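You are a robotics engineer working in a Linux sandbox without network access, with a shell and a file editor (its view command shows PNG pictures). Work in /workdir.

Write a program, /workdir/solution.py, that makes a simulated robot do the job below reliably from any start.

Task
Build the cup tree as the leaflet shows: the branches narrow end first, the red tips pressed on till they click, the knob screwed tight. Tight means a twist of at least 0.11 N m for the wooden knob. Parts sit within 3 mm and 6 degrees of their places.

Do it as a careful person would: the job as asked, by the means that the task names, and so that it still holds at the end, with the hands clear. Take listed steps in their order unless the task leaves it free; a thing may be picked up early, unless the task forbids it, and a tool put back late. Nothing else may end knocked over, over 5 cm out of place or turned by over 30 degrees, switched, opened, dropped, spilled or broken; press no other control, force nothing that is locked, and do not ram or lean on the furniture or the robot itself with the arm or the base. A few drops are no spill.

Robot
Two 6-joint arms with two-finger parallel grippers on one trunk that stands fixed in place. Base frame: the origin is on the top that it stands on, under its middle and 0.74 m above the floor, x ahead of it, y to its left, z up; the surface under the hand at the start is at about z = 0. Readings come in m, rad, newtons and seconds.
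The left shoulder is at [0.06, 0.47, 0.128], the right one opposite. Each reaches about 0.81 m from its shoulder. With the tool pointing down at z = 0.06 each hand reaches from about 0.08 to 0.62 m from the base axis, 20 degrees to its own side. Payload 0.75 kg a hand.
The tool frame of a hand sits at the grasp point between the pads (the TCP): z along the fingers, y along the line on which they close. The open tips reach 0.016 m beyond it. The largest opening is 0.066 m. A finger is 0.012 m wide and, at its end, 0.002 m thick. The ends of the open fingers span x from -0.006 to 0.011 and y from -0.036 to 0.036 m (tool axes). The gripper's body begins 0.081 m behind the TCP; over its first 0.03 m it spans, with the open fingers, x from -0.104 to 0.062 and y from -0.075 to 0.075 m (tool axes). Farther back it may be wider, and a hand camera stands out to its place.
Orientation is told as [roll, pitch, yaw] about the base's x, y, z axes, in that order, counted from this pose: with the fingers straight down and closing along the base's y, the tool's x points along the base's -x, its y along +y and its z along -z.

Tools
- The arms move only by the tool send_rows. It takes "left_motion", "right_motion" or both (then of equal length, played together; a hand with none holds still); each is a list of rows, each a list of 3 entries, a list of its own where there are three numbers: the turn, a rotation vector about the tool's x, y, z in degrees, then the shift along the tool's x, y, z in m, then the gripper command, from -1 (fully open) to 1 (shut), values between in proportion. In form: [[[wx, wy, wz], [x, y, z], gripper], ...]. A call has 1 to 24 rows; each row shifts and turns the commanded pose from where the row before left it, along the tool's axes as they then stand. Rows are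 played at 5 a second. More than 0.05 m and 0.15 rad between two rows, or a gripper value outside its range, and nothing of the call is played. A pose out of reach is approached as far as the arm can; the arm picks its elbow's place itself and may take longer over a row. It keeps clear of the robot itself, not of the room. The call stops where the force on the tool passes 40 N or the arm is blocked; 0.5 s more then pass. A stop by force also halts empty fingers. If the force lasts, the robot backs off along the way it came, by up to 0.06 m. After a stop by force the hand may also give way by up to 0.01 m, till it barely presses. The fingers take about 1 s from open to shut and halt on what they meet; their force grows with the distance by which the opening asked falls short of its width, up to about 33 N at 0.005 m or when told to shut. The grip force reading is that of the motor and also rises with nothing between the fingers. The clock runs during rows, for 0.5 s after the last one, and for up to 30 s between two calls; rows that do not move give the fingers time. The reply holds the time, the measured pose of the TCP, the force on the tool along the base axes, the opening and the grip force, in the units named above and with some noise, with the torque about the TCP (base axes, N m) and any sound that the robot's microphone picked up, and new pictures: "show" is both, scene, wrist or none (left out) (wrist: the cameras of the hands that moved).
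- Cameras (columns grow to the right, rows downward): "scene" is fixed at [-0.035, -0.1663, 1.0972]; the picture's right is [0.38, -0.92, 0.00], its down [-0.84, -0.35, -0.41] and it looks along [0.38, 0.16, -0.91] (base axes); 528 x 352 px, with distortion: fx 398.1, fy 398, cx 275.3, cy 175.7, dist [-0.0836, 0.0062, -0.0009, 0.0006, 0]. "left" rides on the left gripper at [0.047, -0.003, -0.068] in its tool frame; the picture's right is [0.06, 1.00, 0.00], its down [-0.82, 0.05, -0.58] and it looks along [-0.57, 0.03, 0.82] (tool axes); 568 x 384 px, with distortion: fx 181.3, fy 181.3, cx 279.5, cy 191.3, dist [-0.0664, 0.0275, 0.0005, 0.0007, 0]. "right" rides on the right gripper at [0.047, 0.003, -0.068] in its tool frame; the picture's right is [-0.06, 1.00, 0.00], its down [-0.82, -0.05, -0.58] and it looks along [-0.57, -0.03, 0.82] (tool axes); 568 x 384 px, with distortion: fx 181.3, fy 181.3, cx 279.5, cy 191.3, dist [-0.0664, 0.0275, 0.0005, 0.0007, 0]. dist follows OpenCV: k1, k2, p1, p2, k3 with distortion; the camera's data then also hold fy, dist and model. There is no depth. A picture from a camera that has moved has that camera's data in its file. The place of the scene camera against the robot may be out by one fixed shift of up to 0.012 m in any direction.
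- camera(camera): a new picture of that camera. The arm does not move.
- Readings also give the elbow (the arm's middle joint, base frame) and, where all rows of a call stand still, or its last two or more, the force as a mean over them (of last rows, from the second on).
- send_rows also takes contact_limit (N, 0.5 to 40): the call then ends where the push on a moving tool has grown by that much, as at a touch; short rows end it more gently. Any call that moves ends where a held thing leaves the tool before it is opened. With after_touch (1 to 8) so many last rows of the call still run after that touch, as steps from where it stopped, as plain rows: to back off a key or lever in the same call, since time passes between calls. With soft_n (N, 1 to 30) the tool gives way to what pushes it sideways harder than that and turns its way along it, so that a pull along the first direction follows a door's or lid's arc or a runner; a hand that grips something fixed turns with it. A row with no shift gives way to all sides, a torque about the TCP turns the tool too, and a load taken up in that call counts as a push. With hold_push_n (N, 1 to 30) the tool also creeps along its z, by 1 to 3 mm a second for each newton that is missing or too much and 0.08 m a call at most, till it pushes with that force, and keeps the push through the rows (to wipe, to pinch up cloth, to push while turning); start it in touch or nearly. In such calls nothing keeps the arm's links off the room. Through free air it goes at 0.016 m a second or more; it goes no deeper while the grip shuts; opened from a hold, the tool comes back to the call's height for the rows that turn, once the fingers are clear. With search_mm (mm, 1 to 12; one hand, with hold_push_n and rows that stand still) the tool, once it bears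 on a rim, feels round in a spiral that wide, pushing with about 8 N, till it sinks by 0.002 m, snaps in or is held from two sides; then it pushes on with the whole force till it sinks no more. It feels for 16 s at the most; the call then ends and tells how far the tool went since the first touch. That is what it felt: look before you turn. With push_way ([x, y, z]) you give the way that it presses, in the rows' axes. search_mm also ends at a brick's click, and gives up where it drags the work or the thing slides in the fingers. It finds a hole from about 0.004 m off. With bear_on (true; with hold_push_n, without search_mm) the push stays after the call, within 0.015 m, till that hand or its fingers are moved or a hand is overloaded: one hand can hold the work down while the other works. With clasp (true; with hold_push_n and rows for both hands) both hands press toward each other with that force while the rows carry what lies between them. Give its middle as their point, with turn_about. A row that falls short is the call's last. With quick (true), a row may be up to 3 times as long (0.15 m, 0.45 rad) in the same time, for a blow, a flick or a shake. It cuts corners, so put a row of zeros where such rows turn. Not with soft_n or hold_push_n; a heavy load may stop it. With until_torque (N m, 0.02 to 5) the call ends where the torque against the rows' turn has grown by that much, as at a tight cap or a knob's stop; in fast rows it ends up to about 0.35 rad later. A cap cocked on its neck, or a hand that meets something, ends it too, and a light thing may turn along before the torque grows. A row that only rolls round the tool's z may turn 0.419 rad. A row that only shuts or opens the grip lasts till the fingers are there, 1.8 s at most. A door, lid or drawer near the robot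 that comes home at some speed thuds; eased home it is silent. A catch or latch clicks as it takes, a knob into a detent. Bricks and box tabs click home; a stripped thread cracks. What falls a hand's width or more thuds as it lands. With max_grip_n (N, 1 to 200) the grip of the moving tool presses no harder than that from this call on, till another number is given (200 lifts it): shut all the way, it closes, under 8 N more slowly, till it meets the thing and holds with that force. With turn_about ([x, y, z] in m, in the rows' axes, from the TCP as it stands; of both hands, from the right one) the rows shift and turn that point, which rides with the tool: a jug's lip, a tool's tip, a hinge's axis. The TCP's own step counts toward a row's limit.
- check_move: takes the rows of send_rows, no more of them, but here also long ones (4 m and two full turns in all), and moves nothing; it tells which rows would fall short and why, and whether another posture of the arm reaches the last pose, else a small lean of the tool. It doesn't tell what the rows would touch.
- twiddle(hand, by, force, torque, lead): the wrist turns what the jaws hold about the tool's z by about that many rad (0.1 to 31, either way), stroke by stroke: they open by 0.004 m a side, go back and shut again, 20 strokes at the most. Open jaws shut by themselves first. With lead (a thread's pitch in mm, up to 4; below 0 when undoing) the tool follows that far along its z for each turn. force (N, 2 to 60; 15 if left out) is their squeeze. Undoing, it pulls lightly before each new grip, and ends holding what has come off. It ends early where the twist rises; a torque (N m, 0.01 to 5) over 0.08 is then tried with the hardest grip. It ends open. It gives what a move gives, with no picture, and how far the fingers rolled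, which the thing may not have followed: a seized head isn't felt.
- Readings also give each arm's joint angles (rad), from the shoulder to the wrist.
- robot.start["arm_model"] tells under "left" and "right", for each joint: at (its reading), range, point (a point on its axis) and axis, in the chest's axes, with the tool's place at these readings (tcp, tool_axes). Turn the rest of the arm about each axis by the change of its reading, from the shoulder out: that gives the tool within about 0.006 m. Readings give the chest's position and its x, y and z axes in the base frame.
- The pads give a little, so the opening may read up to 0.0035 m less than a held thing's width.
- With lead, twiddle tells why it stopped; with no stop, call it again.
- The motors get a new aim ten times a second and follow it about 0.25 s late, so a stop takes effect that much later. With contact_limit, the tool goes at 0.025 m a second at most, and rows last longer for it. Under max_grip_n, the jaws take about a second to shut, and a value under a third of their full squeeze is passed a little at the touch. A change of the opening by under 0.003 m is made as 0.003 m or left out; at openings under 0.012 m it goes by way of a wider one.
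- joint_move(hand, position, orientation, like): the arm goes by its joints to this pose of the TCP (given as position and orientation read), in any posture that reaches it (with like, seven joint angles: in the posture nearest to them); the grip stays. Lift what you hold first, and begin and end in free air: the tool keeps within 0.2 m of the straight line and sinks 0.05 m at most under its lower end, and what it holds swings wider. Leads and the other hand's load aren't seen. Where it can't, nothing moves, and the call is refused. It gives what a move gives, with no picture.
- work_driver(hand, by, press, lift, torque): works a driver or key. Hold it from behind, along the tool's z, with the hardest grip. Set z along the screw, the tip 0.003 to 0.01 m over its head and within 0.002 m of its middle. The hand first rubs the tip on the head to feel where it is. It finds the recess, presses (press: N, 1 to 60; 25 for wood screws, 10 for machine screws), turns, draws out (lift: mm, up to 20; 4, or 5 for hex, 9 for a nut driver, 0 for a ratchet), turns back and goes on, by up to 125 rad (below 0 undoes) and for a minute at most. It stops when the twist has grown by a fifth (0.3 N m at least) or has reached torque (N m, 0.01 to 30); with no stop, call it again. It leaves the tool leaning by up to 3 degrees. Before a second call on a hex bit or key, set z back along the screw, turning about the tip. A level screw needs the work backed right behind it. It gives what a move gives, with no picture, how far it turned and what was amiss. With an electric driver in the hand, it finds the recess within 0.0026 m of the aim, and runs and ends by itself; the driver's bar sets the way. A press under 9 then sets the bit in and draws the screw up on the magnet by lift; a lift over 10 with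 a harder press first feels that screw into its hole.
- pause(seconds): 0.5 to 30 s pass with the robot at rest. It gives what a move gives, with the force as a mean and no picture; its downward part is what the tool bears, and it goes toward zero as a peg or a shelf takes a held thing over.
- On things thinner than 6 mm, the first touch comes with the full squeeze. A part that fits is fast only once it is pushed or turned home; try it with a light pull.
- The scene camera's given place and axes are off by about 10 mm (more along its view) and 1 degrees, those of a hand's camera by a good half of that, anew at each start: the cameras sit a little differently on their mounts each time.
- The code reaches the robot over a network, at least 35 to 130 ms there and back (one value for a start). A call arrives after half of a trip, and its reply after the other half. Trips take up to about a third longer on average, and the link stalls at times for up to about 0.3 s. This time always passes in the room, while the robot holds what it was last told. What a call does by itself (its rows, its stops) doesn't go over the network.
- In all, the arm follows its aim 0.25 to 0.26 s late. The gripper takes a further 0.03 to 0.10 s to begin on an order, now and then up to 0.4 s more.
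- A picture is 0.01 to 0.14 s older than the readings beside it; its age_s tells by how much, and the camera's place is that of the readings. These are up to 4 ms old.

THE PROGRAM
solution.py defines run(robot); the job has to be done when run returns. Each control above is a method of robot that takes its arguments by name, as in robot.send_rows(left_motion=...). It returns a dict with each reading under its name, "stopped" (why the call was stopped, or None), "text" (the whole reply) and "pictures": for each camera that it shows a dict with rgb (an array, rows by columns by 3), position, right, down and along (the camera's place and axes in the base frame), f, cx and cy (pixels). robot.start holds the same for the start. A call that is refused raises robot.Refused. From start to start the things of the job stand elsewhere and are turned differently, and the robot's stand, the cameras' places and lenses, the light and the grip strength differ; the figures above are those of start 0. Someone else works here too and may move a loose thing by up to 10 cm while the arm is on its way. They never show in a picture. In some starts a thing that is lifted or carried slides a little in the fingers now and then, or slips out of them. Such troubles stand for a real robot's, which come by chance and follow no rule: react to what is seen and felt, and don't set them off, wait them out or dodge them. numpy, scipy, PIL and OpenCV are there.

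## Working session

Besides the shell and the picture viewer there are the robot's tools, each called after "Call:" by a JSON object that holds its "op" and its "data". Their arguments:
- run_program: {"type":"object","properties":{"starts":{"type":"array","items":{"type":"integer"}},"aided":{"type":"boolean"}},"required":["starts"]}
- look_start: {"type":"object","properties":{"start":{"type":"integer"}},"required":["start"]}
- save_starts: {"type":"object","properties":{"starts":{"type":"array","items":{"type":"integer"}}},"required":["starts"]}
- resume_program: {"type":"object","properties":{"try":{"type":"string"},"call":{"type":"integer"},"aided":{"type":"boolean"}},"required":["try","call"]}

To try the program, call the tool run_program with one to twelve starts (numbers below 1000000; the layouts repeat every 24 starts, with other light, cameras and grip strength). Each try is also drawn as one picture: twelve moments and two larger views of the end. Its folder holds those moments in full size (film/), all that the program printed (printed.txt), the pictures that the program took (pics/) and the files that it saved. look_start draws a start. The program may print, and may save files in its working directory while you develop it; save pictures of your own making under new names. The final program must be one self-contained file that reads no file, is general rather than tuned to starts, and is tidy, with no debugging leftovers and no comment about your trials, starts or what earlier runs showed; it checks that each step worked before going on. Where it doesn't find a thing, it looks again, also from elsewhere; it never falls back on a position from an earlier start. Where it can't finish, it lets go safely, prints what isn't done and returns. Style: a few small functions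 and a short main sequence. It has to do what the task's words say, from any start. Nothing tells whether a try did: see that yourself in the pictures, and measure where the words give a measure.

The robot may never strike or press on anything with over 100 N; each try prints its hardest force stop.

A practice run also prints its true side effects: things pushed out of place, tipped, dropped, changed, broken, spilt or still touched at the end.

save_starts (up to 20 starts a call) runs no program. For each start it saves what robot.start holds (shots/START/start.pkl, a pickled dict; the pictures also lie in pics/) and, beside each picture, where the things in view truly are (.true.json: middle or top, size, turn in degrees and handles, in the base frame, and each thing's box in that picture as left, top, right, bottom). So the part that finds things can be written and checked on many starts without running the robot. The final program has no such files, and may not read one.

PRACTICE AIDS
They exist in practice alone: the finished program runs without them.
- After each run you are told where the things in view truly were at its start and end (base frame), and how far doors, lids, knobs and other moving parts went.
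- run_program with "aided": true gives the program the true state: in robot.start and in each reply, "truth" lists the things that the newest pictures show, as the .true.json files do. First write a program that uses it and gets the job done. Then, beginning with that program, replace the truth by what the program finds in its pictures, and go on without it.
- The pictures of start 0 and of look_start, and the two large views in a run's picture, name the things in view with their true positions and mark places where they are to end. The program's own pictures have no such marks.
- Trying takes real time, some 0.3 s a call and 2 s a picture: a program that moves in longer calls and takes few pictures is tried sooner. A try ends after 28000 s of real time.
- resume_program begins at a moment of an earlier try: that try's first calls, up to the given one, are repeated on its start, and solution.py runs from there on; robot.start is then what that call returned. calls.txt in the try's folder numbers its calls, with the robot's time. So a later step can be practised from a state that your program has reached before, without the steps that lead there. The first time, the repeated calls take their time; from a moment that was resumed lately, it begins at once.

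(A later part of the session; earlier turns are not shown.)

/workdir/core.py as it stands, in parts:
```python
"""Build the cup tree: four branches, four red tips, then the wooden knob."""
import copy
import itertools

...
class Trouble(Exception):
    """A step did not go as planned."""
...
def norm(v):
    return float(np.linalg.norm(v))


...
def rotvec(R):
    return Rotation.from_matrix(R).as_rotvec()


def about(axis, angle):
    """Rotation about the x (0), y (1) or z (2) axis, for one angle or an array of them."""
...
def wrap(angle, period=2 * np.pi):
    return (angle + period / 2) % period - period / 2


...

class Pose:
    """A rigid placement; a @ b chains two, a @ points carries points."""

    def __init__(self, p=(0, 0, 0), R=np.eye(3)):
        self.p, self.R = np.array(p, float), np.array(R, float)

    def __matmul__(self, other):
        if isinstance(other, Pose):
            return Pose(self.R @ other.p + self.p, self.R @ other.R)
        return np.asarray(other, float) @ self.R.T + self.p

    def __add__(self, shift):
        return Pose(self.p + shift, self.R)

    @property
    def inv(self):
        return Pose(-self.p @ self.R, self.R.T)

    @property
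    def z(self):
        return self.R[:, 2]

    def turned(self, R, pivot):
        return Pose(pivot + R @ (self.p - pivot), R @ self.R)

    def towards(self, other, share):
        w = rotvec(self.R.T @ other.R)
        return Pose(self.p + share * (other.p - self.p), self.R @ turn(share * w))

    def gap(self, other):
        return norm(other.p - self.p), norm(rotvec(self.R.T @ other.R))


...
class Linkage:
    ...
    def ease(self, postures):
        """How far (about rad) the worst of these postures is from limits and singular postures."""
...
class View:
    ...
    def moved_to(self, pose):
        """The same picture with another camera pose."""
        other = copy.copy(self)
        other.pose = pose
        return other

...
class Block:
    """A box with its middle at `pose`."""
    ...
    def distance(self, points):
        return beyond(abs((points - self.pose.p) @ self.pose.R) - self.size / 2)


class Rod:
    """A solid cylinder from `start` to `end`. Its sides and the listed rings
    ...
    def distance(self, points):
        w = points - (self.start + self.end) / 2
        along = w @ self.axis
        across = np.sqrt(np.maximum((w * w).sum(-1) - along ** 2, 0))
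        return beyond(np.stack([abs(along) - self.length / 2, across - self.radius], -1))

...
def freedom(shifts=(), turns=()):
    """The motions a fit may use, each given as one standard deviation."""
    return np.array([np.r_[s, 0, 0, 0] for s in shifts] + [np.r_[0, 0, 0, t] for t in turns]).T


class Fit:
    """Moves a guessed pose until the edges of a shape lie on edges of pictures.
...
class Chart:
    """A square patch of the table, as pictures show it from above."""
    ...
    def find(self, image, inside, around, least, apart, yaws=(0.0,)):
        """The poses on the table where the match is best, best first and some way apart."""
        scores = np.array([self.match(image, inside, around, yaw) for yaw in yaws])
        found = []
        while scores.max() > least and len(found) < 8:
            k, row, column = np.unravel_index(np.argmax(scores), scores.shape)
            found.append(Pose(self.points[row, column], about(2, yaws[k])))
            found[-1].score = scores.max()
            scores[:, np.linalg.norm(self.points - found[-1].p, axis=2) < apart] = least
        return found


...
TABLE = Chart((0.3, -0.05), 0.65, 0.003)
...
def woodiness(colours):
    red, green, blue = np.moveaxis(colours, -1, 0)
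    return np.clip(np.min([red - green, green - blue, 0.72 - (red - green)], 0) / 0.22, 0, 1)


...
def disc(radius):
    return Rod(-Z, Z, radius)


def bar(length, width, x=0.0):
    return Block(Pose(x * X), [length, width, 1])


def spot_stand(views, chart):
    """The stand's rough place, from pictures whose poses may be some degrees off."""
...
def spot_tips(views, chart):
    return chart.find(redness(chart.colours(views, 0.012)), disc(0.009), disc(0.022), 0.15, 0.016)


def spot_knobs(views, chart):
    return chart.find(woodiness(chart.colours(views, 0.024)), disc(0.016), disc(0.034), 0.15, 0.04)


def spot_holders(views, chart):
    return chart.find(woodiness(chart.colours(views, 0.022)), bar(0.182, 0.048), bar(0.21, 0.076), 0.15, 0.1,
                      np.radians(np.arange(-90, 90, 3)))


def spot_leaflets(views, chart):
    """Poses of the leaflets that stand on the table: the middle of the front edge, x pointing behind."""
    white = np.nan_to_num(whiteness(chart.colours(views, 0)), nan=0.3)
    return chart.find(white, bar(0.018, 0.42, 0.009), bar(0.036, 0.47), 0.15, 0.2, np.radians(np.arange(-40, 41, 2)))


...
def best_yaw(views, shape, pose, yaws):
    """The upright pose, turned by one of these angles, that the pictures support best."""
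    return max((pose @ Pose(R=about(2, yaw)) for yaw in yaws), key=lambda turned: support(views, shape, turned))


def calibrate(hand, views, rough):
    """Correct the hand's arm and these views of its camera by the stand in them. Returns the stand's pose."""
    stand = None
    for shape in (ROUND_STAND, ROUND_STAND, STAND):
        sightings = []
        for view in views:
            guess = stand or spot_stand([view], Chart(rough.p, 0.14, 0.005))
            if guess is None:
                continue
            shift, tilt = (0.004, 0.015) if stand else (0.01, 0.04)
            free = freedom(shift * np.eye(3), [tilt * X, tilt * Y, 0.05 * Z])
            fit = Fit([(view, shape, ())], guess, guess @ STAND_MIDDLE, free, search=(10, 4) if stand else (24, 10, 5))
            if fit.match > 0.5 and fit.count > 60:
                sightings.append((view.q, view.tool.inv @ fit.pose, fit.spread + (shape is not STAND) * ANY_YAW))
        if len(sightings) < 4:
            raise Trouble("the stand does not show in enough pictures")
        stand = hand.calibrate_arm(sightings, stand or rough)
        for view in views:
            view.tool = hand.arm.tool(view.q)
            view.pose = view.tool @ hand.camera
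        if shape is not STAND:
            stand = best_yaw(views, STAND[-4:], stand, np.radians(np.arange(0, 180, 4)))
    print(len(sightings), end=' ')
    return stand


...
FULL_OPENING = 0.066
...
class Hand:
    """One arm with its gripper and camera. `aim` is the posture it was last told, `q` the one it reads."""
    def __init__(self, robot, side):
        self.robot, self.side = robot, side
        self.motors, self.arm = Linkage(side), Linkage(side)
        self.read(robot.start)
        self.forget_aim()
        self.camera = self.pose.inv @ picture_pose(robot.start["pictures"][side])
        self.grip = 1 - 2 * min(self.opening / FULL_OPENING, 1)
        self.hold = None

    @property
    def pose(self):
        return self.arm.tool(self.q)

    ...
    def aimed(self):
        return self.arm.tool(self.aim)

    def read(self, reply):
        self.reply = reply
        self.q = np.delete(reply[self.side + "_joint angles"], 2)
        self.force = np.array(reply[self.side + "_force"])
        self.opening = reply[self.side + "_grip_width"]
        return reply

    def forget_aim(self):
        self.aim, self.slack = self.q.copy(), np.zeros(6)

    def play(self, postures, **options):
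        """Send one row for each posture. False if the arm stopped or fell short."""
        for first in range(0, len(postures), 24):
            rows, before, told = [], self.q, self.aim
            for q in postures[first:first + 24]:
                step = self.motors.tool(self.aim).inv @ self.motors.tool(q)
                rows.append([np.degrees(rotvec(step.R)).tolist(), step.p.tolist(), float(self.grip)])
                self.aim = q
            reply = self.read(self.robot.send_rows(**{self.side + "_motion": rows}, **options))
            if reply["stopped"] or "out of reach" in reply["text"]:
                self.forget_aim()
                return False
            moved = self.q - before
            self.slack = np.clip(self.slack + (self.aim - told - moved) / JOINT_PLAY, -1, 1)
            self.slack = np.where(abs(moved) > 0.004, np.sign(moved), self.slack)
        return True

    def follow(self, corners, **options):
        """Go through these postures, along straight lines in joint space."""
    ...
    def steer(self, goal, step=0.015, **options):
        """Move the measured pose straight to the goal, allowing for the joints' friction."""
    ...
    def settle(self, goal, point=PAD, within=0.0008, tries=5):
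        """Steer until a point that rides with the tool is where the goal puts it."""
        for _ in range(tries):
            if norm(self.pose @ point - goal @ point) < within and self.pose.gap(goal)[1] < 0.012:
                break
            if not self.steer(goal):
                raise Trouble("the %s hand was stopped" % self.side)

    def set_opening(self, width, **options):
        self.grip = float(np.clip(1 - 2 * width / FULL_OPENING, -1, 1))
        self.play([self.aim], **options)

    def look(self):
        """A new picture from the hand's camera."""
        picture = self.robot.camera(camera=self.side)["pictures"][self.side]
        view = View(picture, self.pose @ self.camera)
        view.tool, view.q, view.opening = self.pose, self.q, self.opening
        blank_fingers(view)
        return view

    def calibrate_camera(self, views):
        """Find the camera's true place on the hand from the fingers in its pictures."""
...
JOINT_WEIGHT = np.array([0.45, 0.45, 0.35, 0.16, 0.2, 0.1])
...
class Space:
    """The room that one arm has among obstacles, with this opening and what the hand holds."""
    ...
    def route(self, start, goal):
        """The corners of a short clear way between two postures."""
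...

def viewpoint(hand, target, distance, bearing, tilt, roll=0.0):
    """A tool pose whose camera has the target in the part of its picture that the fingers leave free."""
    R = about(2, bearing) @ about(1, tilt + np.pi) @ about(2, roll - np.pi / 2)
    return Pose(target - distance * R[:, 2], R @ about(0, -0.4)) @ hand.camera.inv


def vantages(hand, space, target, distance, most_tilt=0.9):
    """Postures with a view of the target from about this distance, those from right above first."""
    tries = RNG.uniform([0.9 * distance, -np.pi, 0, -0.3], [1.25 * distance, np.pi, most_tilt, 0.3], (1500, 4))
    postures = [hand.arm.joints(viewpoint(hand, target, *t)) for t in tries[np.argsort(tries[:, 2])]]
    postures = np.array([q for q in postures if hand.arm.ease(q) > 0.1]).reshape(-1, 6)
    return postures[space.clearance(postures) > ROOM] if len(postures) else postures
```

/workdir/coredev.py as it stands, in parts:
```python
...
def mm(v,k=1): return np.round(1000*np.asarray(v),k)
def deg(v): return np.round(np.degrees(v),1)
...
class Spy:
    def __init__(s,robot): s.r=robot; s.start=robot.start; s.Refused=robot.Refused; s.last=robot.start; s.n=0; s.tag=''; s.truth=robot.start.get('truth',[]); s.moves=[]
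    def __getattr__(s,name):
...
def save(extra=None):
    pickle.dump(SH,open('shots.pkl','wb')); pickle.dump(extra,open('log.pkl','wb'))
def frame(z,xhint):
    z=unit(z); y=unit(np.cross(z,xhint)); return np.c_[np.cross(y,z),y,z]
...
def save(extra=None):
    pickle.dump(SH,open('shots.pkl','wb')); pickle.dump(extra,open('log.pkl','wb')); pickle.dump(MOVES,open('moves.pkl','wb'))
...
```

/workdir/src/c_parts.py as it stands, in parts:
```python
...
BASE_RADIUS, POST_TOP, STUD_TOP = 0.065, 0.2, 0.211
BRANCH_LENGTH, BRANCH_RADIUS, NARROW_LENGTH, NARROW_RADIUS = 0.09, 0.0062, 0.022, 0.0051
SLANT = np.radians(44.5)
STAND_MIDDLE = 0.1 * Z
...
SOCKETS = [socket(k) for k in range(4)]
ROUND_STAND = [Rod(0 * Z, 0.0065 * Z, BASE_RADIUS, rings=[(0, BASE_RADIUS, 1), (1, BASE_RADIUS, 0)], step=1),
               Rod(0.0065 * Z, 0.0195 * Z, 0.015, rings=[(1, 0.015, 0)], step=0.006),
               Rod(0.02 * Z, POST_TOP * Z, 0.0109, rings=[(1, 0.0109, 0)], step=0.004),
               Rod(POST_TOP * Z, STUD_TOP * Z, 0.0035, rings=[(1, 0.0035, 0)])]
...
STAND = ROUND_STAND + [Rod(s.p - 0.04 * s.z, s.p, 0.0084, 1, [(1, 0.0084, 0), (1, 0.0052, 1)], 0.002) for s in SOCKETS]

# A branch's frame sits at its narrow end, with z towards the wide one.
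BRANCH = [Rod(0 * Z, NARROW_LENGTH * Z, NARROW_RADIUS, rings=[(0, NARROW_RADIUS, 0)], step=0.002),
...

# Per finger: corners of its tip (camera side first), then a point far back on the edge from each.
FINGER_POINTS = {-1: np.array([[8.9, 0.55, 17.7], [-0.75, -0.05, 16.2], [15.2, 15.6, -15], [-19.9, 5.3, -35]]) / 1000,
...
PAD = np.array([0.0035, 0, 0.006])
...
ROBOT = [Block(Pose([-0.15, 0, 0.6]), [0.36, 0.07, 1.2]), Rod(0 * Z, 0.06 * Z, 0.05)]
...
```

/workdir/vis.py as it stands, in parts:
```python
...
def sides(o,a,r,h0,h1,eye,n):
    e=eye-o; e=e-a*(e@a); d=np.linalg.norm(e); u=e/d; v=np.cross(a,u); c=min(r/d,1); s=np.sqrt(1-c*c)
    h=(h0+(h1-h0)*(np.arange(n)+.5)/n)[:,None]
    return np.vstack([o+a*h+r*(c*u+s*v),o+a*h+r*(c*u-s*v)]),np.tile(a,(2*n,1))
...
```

```bash
cd /workdir && python3 - <<'E'
s=open('src/c_parts.py').read()
a=s.index("# A branch's frame sits"); b=s.index("# Per finger:")
s=s[:a]+'''# A part's frame sits in the end that goes on first, with z towards its other end.
# `grasp` is the place along it that the pads take, `width` what the fingers then read.
Kind = collections.namedtuple("Kind", "name length radius grasp width shape")
BRANCH = Kind("branch", 0.09, 0.0062, 0.074, 0.0114, [
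    Rod(0 * Z, 0.022 * Z, 0.0051, rings=[(0, 0.0051, 0)], step=0.002),
    Rod(0.026 * Z, 0.09 * Z, 0.0062, rings=[(1, 0.0062, 0), (1, 0.0052, 1)])])
TIP = Kind("red tip", 0.019, 0.009, 0.017, 0.0166, [
    Rod(0 * Z, 0.015 * Z, 0.009, rings=[(0, 0.009, 0), (1, 0.009, 0)], step=0.0012),
    Rod(0.015 * Z, 0.019 * Z, 0.004, rings=[(1, 0.004, 0)], step=1)])
KNOB = Kind("knob", 0.035, 0.017, 0.028, 0.0322, [
    Rod(0 * Z, 0.013 * Z, 0.0115, rings=[(0, 0.0115, 0)], step=0.002),
    Rod(0.018 * Z, 0.03 * Z, 0.017, rings=[(0, 0.017, 0), (1, 0.017, 0)], step=0.002),
    Rod(0.03 * Z, 0.035 * Z, 0.011, rings=[(1, 0.011, 0)], step=1)])
SOCKET_DEPTH, TIP_DEPTH, TIP_SLIDE = 0.022, 0.015, 0.011

HOLDER_SIZE = np.array([0.182, 0.048, 0.024])
SLOTS = [Pose([x, 0, 0.006]) for x in (-0.069, -0.023, 0.023, 0.069)]
LEAFLET = Pose(R=about(1, np.radians(20))) @ Pose([0.02, 0, 0.142])
LEAFLET_SIZE = np.array([0.04, 0.42, 0.284])


def placed(shape, pose):
    return [rod.placed(pose) for rod in shape]


class Part:
    """A branch, tip or knob. Its pose is in the frame of what bears it: the table, a hand or the stand."""

    def __init__(self, kind, pose):
        self.kind, self.pose = kind, pose

    @property
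    def rods(self):
        return placed(self.kind.shape, self.pose)

    @property
    def middle(self):
        return self.pose @ (self.kind.length / 2 * Z)

    @property
    def spheres(self):
        length, radius = self.kind.length, self.kind.radius
        return [np.r_[self.pose @ (z * Z), radius] for z in np.linspace(radius, length - radius, int(length / radius / 1.5))]


'''+s[b:]
s=s.replace("BRANCH_LENGTH, BRANCH_RADIUS, NARROW_LENGTH, NARROW_RADIUS = 0.09, 0.0062, 0.022, 0.0051\n","")
open('src/c_parts.py','w').write(s)
s=open('src/a_geom.py').read()
s=s.replace("import copy\n","import collections\nimport copy\n")
s=s.replace('''class Pose:
''','''def bearing(v):
    return np.arctan2(v[1], v[0])


class Pose:
''')
s=s.replace('''    def turned(self''','''    @property
    def yaw(self):
        return bearing(self.R[:, 0])

    @property
    def upright(self):
        """The same place and yaw, flat on the table."""
        return Pose(self.p * [1, 1, 0], about(2, self.yaw))

    def spun(self, angle):
        return Pose(self.p, self.R @ about(2, angle))

    def turned(self''')
open('src/a_geom.py','w').write(s)
s=open('src/d_find.py').read()
s=s.replace("0.72 - (red - green)","0.54 - (red - green)").replace("    print(len(sightings), end=' ')\n","    dbg('calibrated', len(sightings), mm(hand.arm.offsets, 0), mm(stand.p), deg(stand.yaw))  #D\n")
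s=s.replace("(pose @ Pose(R=about(2, yaw)) for yaw in yaws)","map(pose.spun, yaws)")
s=s.replace("disc(0.022), 0.15,","disc(0.022), 0.45,").replace("disc(0.034), 0.15,","disc(0.034), 0.45,").replace("0.076), 0.15,","0.076), 0.5,").replace("bar(0.036, 0.47), 0.15,","bar(0.036, 0.47), 0.48,")
s=s.replace("            found[-1].score = scores.max()\n","            found[-1].score = scores.max()  #D\n")
open('src/d_find.py','w').write(s)
s=open('src/e_hand.py').read()
s=s.replace("        self.hold = None\n","        self.part, self.heard = None, []\n")
s=s.replace('''        self.opening = reply[self.side + "_grip_width"]
''','''        self.opening = reply[self.side + "_grip_width"]
        self.heard.append(str(reply.get("heard")))
''')
s=s.replace('''        self.read(robot.start)
        self.forget_aim()
''','''        self.part, self.heard = None, []
        self.read(robot.start)
        self.forget_aim()
''').replace('''1)
        self.part, self.heard = None, []
''','''1)
''')
s=s.replace('''            if reply["stopped"] or "out''','''            if self.part and self.opening < self.part.kind.width - 0.004:
                self.forget_aim()
                name, self.part = self.part.kind.name, None
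                raise Trouble("the %s slipped out of the fingers" % name)
            if reply["stopped"] or "out''')
open('src/e_hand.py','w').write(s)
s=open('src/f_plan.py').read()
s=s.replace("def viewpoint(hand, target, distance, bearing,","def viewpoint(hand, target, distance, side,").replace("about(2, bearing) @","about(2, side) @")
s+='''

Way = collections.namedtuple("Way", "merit spin tool postures")


def best_way(space, target, hold, offsets, spins, liking=lambda tool, q: 0):
    """The best spin about the target's axis with which a tool that holds a part like this can bring it to
    each of these offsets from the target; None if there is none."""
    ways = []
    for spin in spins:
        tool = target.spun(spin) @ hold.inv
        postures, room = space.room([tool + offset for offset in offsets])
        if room > 0:
            merit = 100 * min(room, 0.012) + 3 * min(space.arm.ease(postures), 0.3) + liking(tool, postures[-1])
            ways.append(Way(merit, spin, tool, postures))
    return max(ways, key=lambda way: way.merit, default=None)
'''
open('src/f_plan.py','w').write(s)
E
cat > src/g_bench.py <<'E'


# ----------------------------------------------------------------- the bench

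HOME = np.array([0, -0.33, 1.59, 0, 1.9, 0])
ALL_THINGS = Block(Pose([0.5, 0, 0]), [1, 2, 0.54])
LOW_THINGS = Block(Pose([0.5, 0, 0]), [1, 2, 0.06])
SURVEY_POINTS = np.array([[0.44, 0.34, 0], [0.44, 0.1, 0], [0.46, -0.18, 0], [0.17, -0.03, 0], [0.17, 0.22, 0]])


class Bench:
    """The hands, and what is known of the things on the table and of the job's progress."""

    def __init__(self, robot):
        self.hand, self.helper = Hand(robot, "left"), Hand(robot, "right")
        self.stand = self.first_place = self.holder = None
        self.leaflets, self.loose = [], []
        self.branches, self.tips, self.knob = {}, {}, None
        self.clicked, self.tight = set(), False

    @property
    def tree(self):
        """The shape of the stand with what is on it, in the stand's frame."""
        parts = [*self.branches.values(), *self.tips.values(), self.knob]
        return STAND + [rod for part in parts if part for rod in part.rods]

    def surroundings(self, but=None):
        """All obstacles apart from the tree."""
        things = ROBOT + [Block(pose @ LEAFLET, LEAFLET_SIZE) for pose in self.leaflets]
        things += [Block(self.holder + HOLDER_SIZE * Z / 2, HOLDER_SIZE)] if self.holder else []
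        return things + [rod for part in self.loose if part is not but for rod in part.rods]

    def obstacles(self, but=None):
        return self.surroundings(but) + placed(self.tree, self.stand)

    def travel(self, hand, posture, obstacles=None):
        space = Space(hand.arm, (obstacles or self.obstacles()) + [LOW_THINGS], hand.opening, hand.part.spheres if hand.part else ())
        if not hand.follow(space.route(hand.aim, posture)):
            raise Trouble("the %s arm was stopped on its way" % hand.side)

    def fly(self, hand, posture):
        """Travel above all that may stand on the table."""
        self.travel(hand, posture, ROBOT + [ALL_THINGS])


def overview(bench, hand, point, distance):
    """A picture of a point on the table, taken from above all things."""
    postures = vantages(hand, Space(hand.arm, ROBOT + [ALL_THINGS], FULL_OPENING), point, distance)
    if not len(postures):
        return []
    bench.fly(hand, min(postures[:max(8, len(postures) // 2)], key=lambda q: abs(q[5])))
    return [hand.look()]


def look_round(bench, point, count):
    """Pictures of a point from postures that differ as much as they can."""
    hand, views = bench.hand, []
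    postures = vantages(hand, Space(hand.arm, ROBOT + [ALL_THINGS], FULL_OPENING), point, 0.28)
    chosen = [hand.q]
    for _ in range(min(count, len(postures))):
        apart = np.linalg.norm((postures[:, None] - chosen) * [1, 1, 1, 1, 1, 0.4], axis=2).min(1)
        chosen.append(postures[np.argmax(apart)])
    chosen = chosen[1:]
    while chosen:
        bench.fly(hand, chosen.pop(np.argmin([norm((q - hand.q) * JOINT_WEIGHT) for q in chosen])))
        views.append(hand.look())
    return views


def survey(bench):
    """Look the table over, correct the arm by the stand, and find all things."""
    hand = bench.hand
    if norm(bench.helper.q - HOME) > 0.1:
        bench.fly(bench.helper, HOME)
    views = [view for point in SURVEY_POINTS for view in overview(bench, hand, point, 0.43)]
    if bench.stand is None:
        hand.calibrate_camera(views[::2])
        for view in views:
            view.pose = view.tool @ hand.camera
    rough = spot_stand(views, Chart((0.3, 0.05), 0.45, 0.005))
    if rough is None:
        raise Trouble("the stand is not to be seen")
    views += look_round(bench, rough @ STAND_MIDDLE, 6)
    if bench.stand is None:
        bench.stand = bench.first_place = calibrate(hand, views, rough)
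    else:
        bench.stand = locate_tree(bench, views, rough, np.pi)
    find_things(bench, views)


def locate_tree(bench, views, rough, doubt):
    """The stand's pose, from a rough place and a yaw within `doubt` of that known."""
    guess = Pose(rough.p, bench.stand.R)
    guess = Fit([(view, ROUND_STAND, ()) for view in views], guess, guess.p, freedom([0.01 * X, 0.01 * Y]), (16, 6)).pose
    guess = best_yaw(views, bench.tree[len(ROUND_STAND):], guess, np.arange(-doubt, doubt, 0.06))
    fit = Fit([(view, bench.tree, ()) for view in views], guess, guess.p, freedom([0.003 * X, 0.003 * Y], [0.05 * Z]), (6,))
    dbg('locate', round(fit.match, 2), mm(fit.pose.p), deg(fit.pose.yaw))  #D
    if fit.match < 0.4:
        raise Trouble("the stand is not where it should be")
    return fit.pose


def on_table(views, kind, pose):
    """Fit an upright part's place on the table."""
    return Fit([(view, kind.shape, ()) for view in views], pose, pose.p, freedom([0.004 * X, 0.004 * Y]), (5,))


def find_things(bench, views):
    bench.leaflets = spot_leaflets(views, TABLE)

    def in_the_open(pose):
        behind = [leaflet.inv @ pose.p for leaflet in bench.leaflets]
        return pose.p[0] > -0.03 and not any(x > 0 and abs(y) < 0.21 + 1.5 * x for x, y, _ in behind)

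    holders = [pose for pose in spot_holders(views, TABLE) if in_the_open(pose)]
    row = [rod for slot in SLOTS for rod in placed(BRANCH.shape, slot)]
    bench.holder, bench.loose = (holders or [None])[0], []
    if bench.holder:
        rough = Fit([(view, row, ()) for view in views], bench.holder, bench.holder.p, freedom([0.002 * X, 0.002 * Y], [0.02 * Z]), (4,)).pose
        fits = [on_table(views, BRANCH, rough @ slot) for slot in SLOTS]
        dbg('branches', [round(float(f.match), 2) for f in fits])  #D
        bench.loose += [Part(BRANCH, fit.pose) for fit in fits if fit.match > 0.4]
    tips = [pose for pose in spot_tips(views, TABLE) if in_the_open(pose)]
    bench.loose += [Part(TIP, pose) for pose in tips[:4 - len(bench.tips)]]
    knobs = [on_table(views, KNOB, pose) for pose in spot_knobs(views, TABLE) if in_the_open(pose)]
    if knobs and not bench.knob:
        bench.loose.append(Part(KNOB, max(knobs, key=lambda fit: fit.match).pose))
    dbg('found', [(p.kind.name[:3], *np.round(p.pose.p[:2], 3).tolist()) for p in bench.loose], [np.round(p.p[:2], 2).tolist() for p in bench.leaflets])  #D
E
cat > src/h_pick.py <<'E'


# ------------------------------------------------- picking up and putting down

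LEAN = np.radians(20)
ALL_ROUND = np.radians(np.arange(0, 360, 10))
FIRM_HOLD = freedom([0.0015 * X, 0.0007 * Y, 0.0015 * Z], [0.006 * X, 0.025 * Y, 0.006 * Z])
SLID_HOLD = freedom([0.004 * X, 0.0007 * Y, 0.004 * Z], [0.006 * X, 0.1 * Y, 0.006 * Z])


def leaning(kind, lean=LEAN):
    """A hold (the part's pose in the tool's frame) that leans the part's lower end into the camera's sight."""
    return Pose(PAD, about(1, lean + np.pi)) @ Pose(-kind.grasp * Z)


def on_roll_axis(hand, grasp):
    """A hold that keeps a thing's axis on that of the wrist's last joint."""
    return hand.arm.bias.inv @ Pose((PAD[2] + grasp) * Z, about(1, np.pi))


def usual_hold(hand, kind):
    return on_roll_axis(hand, kind.grasp) if kind is KNOB else leaning(kind)


def way_to_take(bench, hand, part, hold):
    space = Space(hand.arm, bench.obstacles(but=part), part.kind.width + 0.019)
    return best_way(space, part.pose, hold, [0.06 * Z, 0.03 * Z, 0.003 * Z], ALL_ROUND,
                    lambda tool, q: -0.1 * abs(q[5]) - 0.2 * abs(q[3]))


def pick(bench, hand, part, hold):
    """Take a loose part, looking at it on the way down, and lift it."""
    kind, way = part.kind, way_to_take(bench, hand, part, hold)
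    if way is None:
        raise Trouble("the %s hand cannot get at the %s" % (hand.side, kind.name))
    hand.set_opening(kind.width + 0.019)
    bench.travel(hand, way.postures[0])
    others = [rod for other in bench.loose if other is not part for rod in other.rods]
    for height in (0.06, 0.025):
        hand.settle(part.pose.spun(way.spin) @ hold.inv + height * Z, within=0.003)
        fit = Fit([(hand.look(), kind.shape, others)], part.pose, part.pose @ (kind.grasp * Z),
                  freedom([0.005 * X, 0.005 * Y, 0.001 * Z], [0.005 * X, 0.005 * Y]), (16, 5))
        dbg('see', kind.name, round(fit.match, 2), fit.count, mm(fit.pose.p - part.pose.p))  #D
        if fit.match < 0.4:
            raise Trouble("the %s is not where it was" % kind.name)
        part.pose = part.pose + (fit.pose @ (kind.grasp * Z) - part.pose @ (kind.grasp * Z)) * [1, 1, 0]
    hand.settle(part.pose.spun(way.spin) @ hold.inv)
    hand.set_opening(0)
    dbg('grip', hand.opening, 'spin', deg(way.spin), round(way.merit, 2))  #D
    if abs(hand.opening - kind.width) > 0.003:
        raise Trouble("the fingers did not close on the %s" % kind.name)
    bench.loose.remove(part)
    part.pose = hand.pose.inv @ part.pose
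    part.guess, part.views, hand.part = part.pose + (hold.p - part.pose.p) * Y, [], part
    rise(hand, 0.03)
    rise(hand, 0.04)
    check_hold(hand, hand.look())


def rise(hand, height):
    if not hand.shift(height * Z, 0.012):
        raise Trouble("the %s hand was stopped as it rose" % hand.side)


def check_hold(hand, view):
    """Measure anew how the part lies in the fingers."""
    part = hand.part
    sight = (view.moved_to(hand.camera), part.kind.shape, ())
    firm, slid = Fit([sight], part.pose, PAD, 0.3 * FIRM_HOLD, (2,)), Fit([sight], part.pose, PAD, SLID_HOLD, (24, 8))
    if slid.match > firm.match + 0.1:
        part.guess, part.views = slid.pose, []
    part.views.append(sight)
    fit = Fit(part.views, part.guess, PAD, FIRM_HOLD, (6,))
    dbg('hold', *np.round([firm.match, slid.match, fit.match], 2), len(part.views), mm(fit.pose.p), mm(slid.pose.p - fit.pose.p), deg(np.arctan2(-fit.pose.z[0], -fit.pose.z[2])))  #D
    part.pose = fit.pose


def let_go(hand, back):
    """Open the fingers round what they hold and draw them back."""
    width, hand.part = hand.opening, None
    hand.set_opening(width + 0.016)
    hand.shift(back, 0.012)


def put_down(bench, hand, places):
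    """Stand the held part on the table, at the first of these places that the hand can get to."""
    part = hand.part
    space = Space(hand.arm, bench.obstacles(), part.kind.width + 0.016)
    ways = ((place, best_way(space, place, part.pose, [0.05 * Z, 0.003 * Z], ALL_ROUND, lambda tool, q: -0.1 * norm(q - hand.q)))
            for place in places)
    place, way = next(((place, way) for place, way in ways if way and way.merit > 1.3), (None, None))
    if way is None:
        raise Trouble("there is no place to put the %s down" % part.kind.name)
    bench.travel(hand, way.postures[0])
    check_hold(hand, hand.look())
    hand.settle(place.spun(way.spin) @ part.pose.inv + 0.008 * Z, part.pose.p, 0.002)
    feed(hand, -Z, 0.018, 0.002)
    part.pose = (hand.pose @ part.pose).upright
    bench.loose.append(part)
    let_go(hand, 0.06 * Z)


def feed(hand, way, most, step):
    """Go on in small steps until the hand no longer follows. Returns how far it got."""
    start, gone = hand.pose @ PAD, [0.0]
    while gone[-1] < most and hand.shift(step * way):
        gone.append((hand.pose @ PAD - start) @ way)
        lag = step * (len(gone) - 1) - gone[-1]
        if len(gone) > 2 and gone[-1] - gone[-3] < 0.6 * step or lag > 0.006:
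            break
    dbg('feed', mm(gone))  #D
    return gone[-1]


def free_places(bench, near):
    """Clear places on the table that both hands reach, those nearest to a point first."""
    points = Chart((0.27, 0), 0.18, 0.03).points.reshape(-1, 3)
    room = np.min([thing.distance(points + 0.01 * Z) for thing in bench.obstacles()], 0)
    reach = np.max([np.linalg.norm((points - hand.arm.shoulder)[:, :2], axis=1) for hand in (bench.hand, bench.helper)], 0)
    cost = 3 * np.maximum(0.07 - room, 0) + 3 * np.maximum(reach - 0.54, 0) + 0.1 * np.linalg.norm(points - near, axis=1)
    return [Pose(points[k]) for k in np.argsort(cost) if room[k] > 0.035]


def ferry(bench, part):
    """Have the right hand bring a part into the left one's reach."""
    hand, helper = bench.hand, bench.helper
    bench.travel(hand, HOME)
    pick(bench, helper, part, leaning(part.kind))
    put_down(bench, helper, free_places(bench, part.pose.p))
    bench.travel(helper, HOME)


def fetch(bench, kind):
    """Take a loose part of this kind into the left hand."""
    hand, hold = bench.hand, usual_hold(bench.hand, kind)
    parts = [part for part in bench.loose if part.kind is kind]
    if not parts:
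        raise Trouble("no loose %s is to be seen" % kind.name)
    ways = [way_to_take(bench, hand, part, hold) for part in parts]
    merits = [way.merit if way else -9 for way in ways]
    part = parts[np.argmax(merits)]
    if max(merits) < 0:
        ferry(bench, part)
    pick(bench, hand, part, hold)
E
cat > src/i_build.py <<'E'


# ------------------------------------------------------- working on the tree

NEAR_STAND = freedom([0.003 * X, 0.003 * Y, 0.0015 * Z], [0.008 * X, 0.008 * Y, 0.02 * Z])
SPINS = np.radians(np.arange(130, 231, 10))
PECKS = np.array([(0, 0), (1.4, 0), (-1.4, 0), (0, 1.4), (0, -1.4), (2.6, 0), (-2.6, 0),
                  (1.6, 1.8), (-1.6, -1.8), (1.6, -1.8), (-1.6, 1.8)]) / 1000
POST_GRASP = 0.188


def seated_branch(k):
    return Part(BRANCH, SOCKETS[k] @ Pose(-SOCKET_DEPTH * Z))


def mouth_for(kind, k):
    """Where a part first meets its place at socket k, in the stand's frame, and how far it then goes on."""
    return (SOCKETS[k], SOCKET_DEPTH) if kind is BRANCH else (seated_branch(k).pose @ Pose(BRANCH.length * Z), TIP_SLIDE)


def way_to_fit(bench, stand, kind, k, hold):
    """The best way to bring a part held like this to its place at socket k."""
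    mouth, depth = mouth_for(kind, k)
    mouth = stand @ mouth
    aside = bench.branches.get(k) if kind is TIP else None
    things = bench.surroundings() + placed(STAND, stand)
    things += [rod for part in [*bench.branches.values(), *bench.tips.values()] if part is not aside for rod in placed(part.rods, stand)]
    space = Space(bench.hand.arm, things, kind.width + 0.016)
    return best_way(space, mouth, hold, np.outer([0.03, 0, -depth - 0.004], mouth.z), SPINS, lambda tool, q: -4 * (tool.z[2] + 0.9))


def handy_sockets(bench, stand, kind, sockets):
    """Those of the sockets that the hand can serve well with the stand like this: socket to merit."""
    ways = {k: way_to_fit(bench, stand, kind, k, leaning(kind)) for k in sockets}
    return {k: way.merit for k, way in ways.items() if way and way.merit > 1.0}


def next_socket(bench, kind, sockets):
    """One of these sockets that the hand can serve, after turning the stand if need be."""
    handy = handy_sockets(bench, bench.stand, kind, sockets)
    if not handy:
        yaws = np.radians(np.arange(-180, 180, 15))
        merits = [sum(handy_sockets(bench, bench.stand.spun(yaw), kind, sockets).values()) for yaw in yaws]
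        steady = np.array(merits) + 0.5 * (np.roll(merits, 1) + np.roll(merits, -1))
        dbg('yaws', np.round(merits, 1))  #D
        move_stand(bench, bench.stand.spun(yaws[np.argmax(steady)]))
        handy = handy_sockets(bench, bench.stand, kind, sockets)
    if not handy:
        raise Trouble("the hand cannot get at the sockets that are left")
    dbg('handy', {k: round(float(m), 2) for k, m in handy.items()})  #D
    return max(handy, key=handy.get)


def see_stand(bench, guess, shape=None):
    """Look at the stand from where the hand is. Returns the picture and the stand's pose as it shows there."""
    hand = bench.hand
    view = hand.look()
    if hand.part:
        check_hold(hand, view)
    blockers = placed(hand.part.rods, hand.pose) if hand.part else ()
    fit = Fit([(view, shape or bench.tree, blockers)], guess, guess @ STAND_MIDDLE, NEAR_STAND)
    dbg('stand', round(fit.match, 2), fit.count, mm(fit.pose @ STAND_MIDDLE - guess @ STAND_MIDDLE), deg(rotvec(fit.pose.R @ guess.R.T)))  #D
    if fit.match < 0.4:
        raise Trouble("the stand is not where it was")
    bench.stand = (Pose(fit.pose @ STAND_MIDDLE, fit.pose.R)).upright
    return view, fit.pose


def move_stand(bench, goal):
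    """Take the stand by its post, take up its weight, and turn and shift it to the goal."""
    hand = bench.hand
    hold = on_roll_axis(hand, POST_GRASP)
    for _ in range(3):
        angle = wrap(goal.yaw - bench.stand.yaw)
        if abs(angle) < 0.14 and norm(goal.p - bench.stand.p) < 0.008:
            return
        things = bench.surroundings() + placed(bench.tree[len(ROUND_STAND):], bench.stand)
        way = best_way(Space(hand.arm, things, 0.044), bench.stand, hold, [0.03 * Z, 0 * Z], ALL_ROUND,
                       lambda tool, q: -abs(q[5] + angle / 2))
        if way is None:
            raise Trouble("the hand cannot get at the post")
        hand.set_opening(0.044)
        bench.travel(hand, way.postures[0])
        stand = see_stand(bench, bench.stand)[1]
        hand.settle(Pose(stand @ (POST_GRASP * Z), bench.stand.R).spun(way.spin) @ Pose(-POST_GRASP * Z) @ hold.inv, within=0.0012)
        hand.set_opening(0)
        if abs(hand.opening - 0.021) > 0.004:
            raise Trouble("the fingers did not close on the post")
        rest, height = hand.aimed, hand.pose.p[2]
        while hand.pose.p[2] < height + 0.002 and hand.aimed.p[2] < rest.p[2] + 0.02:
            rise(hand, 0.004)
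        dbg('lifted', mm(hand.pose.p[2] - height), mm(hand.aimed.p - rest.p), np.round(hand.force, 1), hand.opening, 'angle', deg(angle), np.round(hand.q, 2))  #D
        shift, lift = goal.p - bench.stand.p, hand.aimed.p[2] - rest.p[2]
        hand.shift(shift, 0.006)
        before = hand.q[5]
        roll(hand, np.clip(hand.aim[5] + angle, -2.9, 2.9), 0.15)
        hand.shift(-lift * Z, 0.004)
        let_go(hand, 0.03 * Z)
        bench.stand = (bench.stand + shift).spun(hand.q[5] - before)
        dbg('expect', mm(bench.stand.p), deg(bench.stand.yaw))  #D
        bench.stand = locate_tree(bench, [hand.look()], bench.stand, 0.2 + 0.4 * abs(angle))


def roll(hand, to, step, **options):
    """Turn only the wrist's last joint."""
    count = int(np.ceil(abs(to - hand.aim[5]) / step))
    return hand.play([np.r_[hand.aim[:5], q] for q in np.linspace(hand.aim[5], to, count + 1)[1:]], **options)


def see_branch(bench, view, stand, k):
    """Fit the branch in socket k, which has some play there. The pose is in the base frame."""
    hand, branch = bench.hand, stand @ seated_branch(k).pose
    blockers = placed(hand.part.rods, hand.pose) if hand.part else []
    free = freedom([0.0005 * X, 0.0005 * Y, 0.0005 * Z, 0.0015 * branch.z], 0.03 * branch.R.T[:2])
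    fit = Fit([(view, BRANCH.shape[1:], blockers + placed(STAND, stand))], branch, branch @ (0.011 * Z), free)
    dbg('branch', k, round(fit.match, 2), fit.count, 'foot', mm(branch.inv @ fit.pose.p), 'end', mm(branch.inv @ (fit.pose @ (0.09 * Z))))  #D
    return fit


def line_up(bench, way, locate):
    """Bring the held part close before its place, by sight. `locate` gives that place's mouth from
    a picture and the stand's pose in it. Returns the mouth."""
    hand = bench.hand
    bench.travel(hand, way.postures[0])
    view, stand = see_stand(bench, bench.stand)
    for gap in (0.013, 0.005):
        hand.settle((locate(view, stand) @ Pose(gap * Z)).spun(way.spin) @ hand.part.pose.inv, hand.part.pose.p)
        view, stand = see_stand(bench, stand)
    return locate(view, stand)


def slide_on(hand, mouth, spin, depth):
    """Feed the held part through the mouth to this depth. Where it meets a rim, try a little to the sides."""
    hold = hand.part.pose

    def reached():
        return -(mouth.inv @ (hand.pose @ hold.p))[2]

    for x, y in PECKS:
        def tool(sunk):
            return (mouth @ Pose([x, y, -sunk])).spun(spin) @ hold.inv

        hand.settle(tool(-0.002), hold.p, 0.0005)
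        trace = []  #D
        for sunk in (0.001, 0.003, 0.005, 0.007):
            free = hand.steer(tool(sunk)) and sunk - reached() < 0.002
            trace.append(mm(mouth.inv @ (hand.pose @ hold.p)).tolist())  #D
            if not free:
                break
        dbg('peck', mm([x, y]), trace)  #D
        if free:
            feed(hand, -mouth.z, depth + 0.003 - reached(), 0.002)
        if reached() > depth - 0.004:
            return
        hand.shift((reached() + 0.005) * mouth.z, 0.005)
    raise Trouble("the %s does not go on" % hand.part.kind.name)


def fit_branch(bench, k):
    hand = bench.hand
    fetch(bench, BRANCH)
    way = way_to_fit(bench, bench.stand, BRANCH, k, hand.part.pose)
    if way is None:
        raise Trouble("the branch cannot be brought to its socket")
    mouth = line_up(bench, way, lambda view, stand: stand @ SOCKETS[k])
    slide_on(hand, mouth, way.spin, SOCKET_DEPTH)
    let_go(hand, -0.035 * hand.pose.z)
    view, stand = see_stand(bench, bench.stand)
    fit = see_branch(bench, view, stand, k)
    if fit.match < 0.45:
        raise Trouble("the branch is not in its socket")
    bench.branches[k] = Part(BRANCH, stand.inv @ fit.pose)


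def fit_tip(bench, k):
    hand = bench.hand
    fetch(bench, TIP)
    way = way_to_fit(bench, bench.stand, TIP, k, hand.part.pose)
    if way is None:
        raise Trouble("the tip cannot be brought to its branch")
    mouth = line_up(bench, way, lambda view, stand: see_branch(bench, view, stand, k).pose @ Pose(BRANCH.length * Z))
    slide_on(hand, mouth, way.spin, TIP_SLIDE)
    bench.tips[k] = Part(TIP, bench.stand.inv @ hand.pose @ hand.part.pose)
    let_go(hand, -0.03 * hand.pose.z)
E
cat > src/z_main.py <<'E'


def run(robot):
    bench = Bench(robot)
    survey(bench)
    while len(bench.branches) < 4:
        fit_branch(bench, next_socket(bench, BRANCH, set(range(4)) - set(bench.branches)))
    while len(bench.tips) < 4:
        fit_tip(bench, next_socket(bench, TIP, set(range(4)) - set(bench.tips)))
E
python3 - <<'E'
s=open('/workdir/src/dev.py').read()
s+='''
SPY=[None]
def dbg(*a):
    s=SPY[0]; print(f'[{s.n}]' if s else '',*a)
'''
s=s.replace("s.moves=[]","s.moves=[]; SPY[0]=s")
open('/workdir/src/dev.py','w').write(s)
E
cat > ex/main.py <<'E'
_run=run
def run(robot):
    import traceback
    robot=Spy(robot)
    try: _run(robot)
    except Exception: traceback.print_exc(file=__import__('sys').stdout)
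    finally: save()
E
cat > mk.sh <<'E'
#!/bin/bash
# mk.sh [experiment files]: build solution.py (no argument: the final, stripped file)
cd /workdir; cat src/[a-z]_*.py > core.py; cat core.py src/dev.py > coredev.py
if [ -n "$1" ]; then cat coredev.py "$@" > solution.py; else grep -v '  #D$' core.py > solution.py; fi
python3 -m py_compile solution.py
E
./mk.sh ex/main.py; python3 -m pyflakes solution.py 2>/dev/null | head
```

```text
(no output)
```

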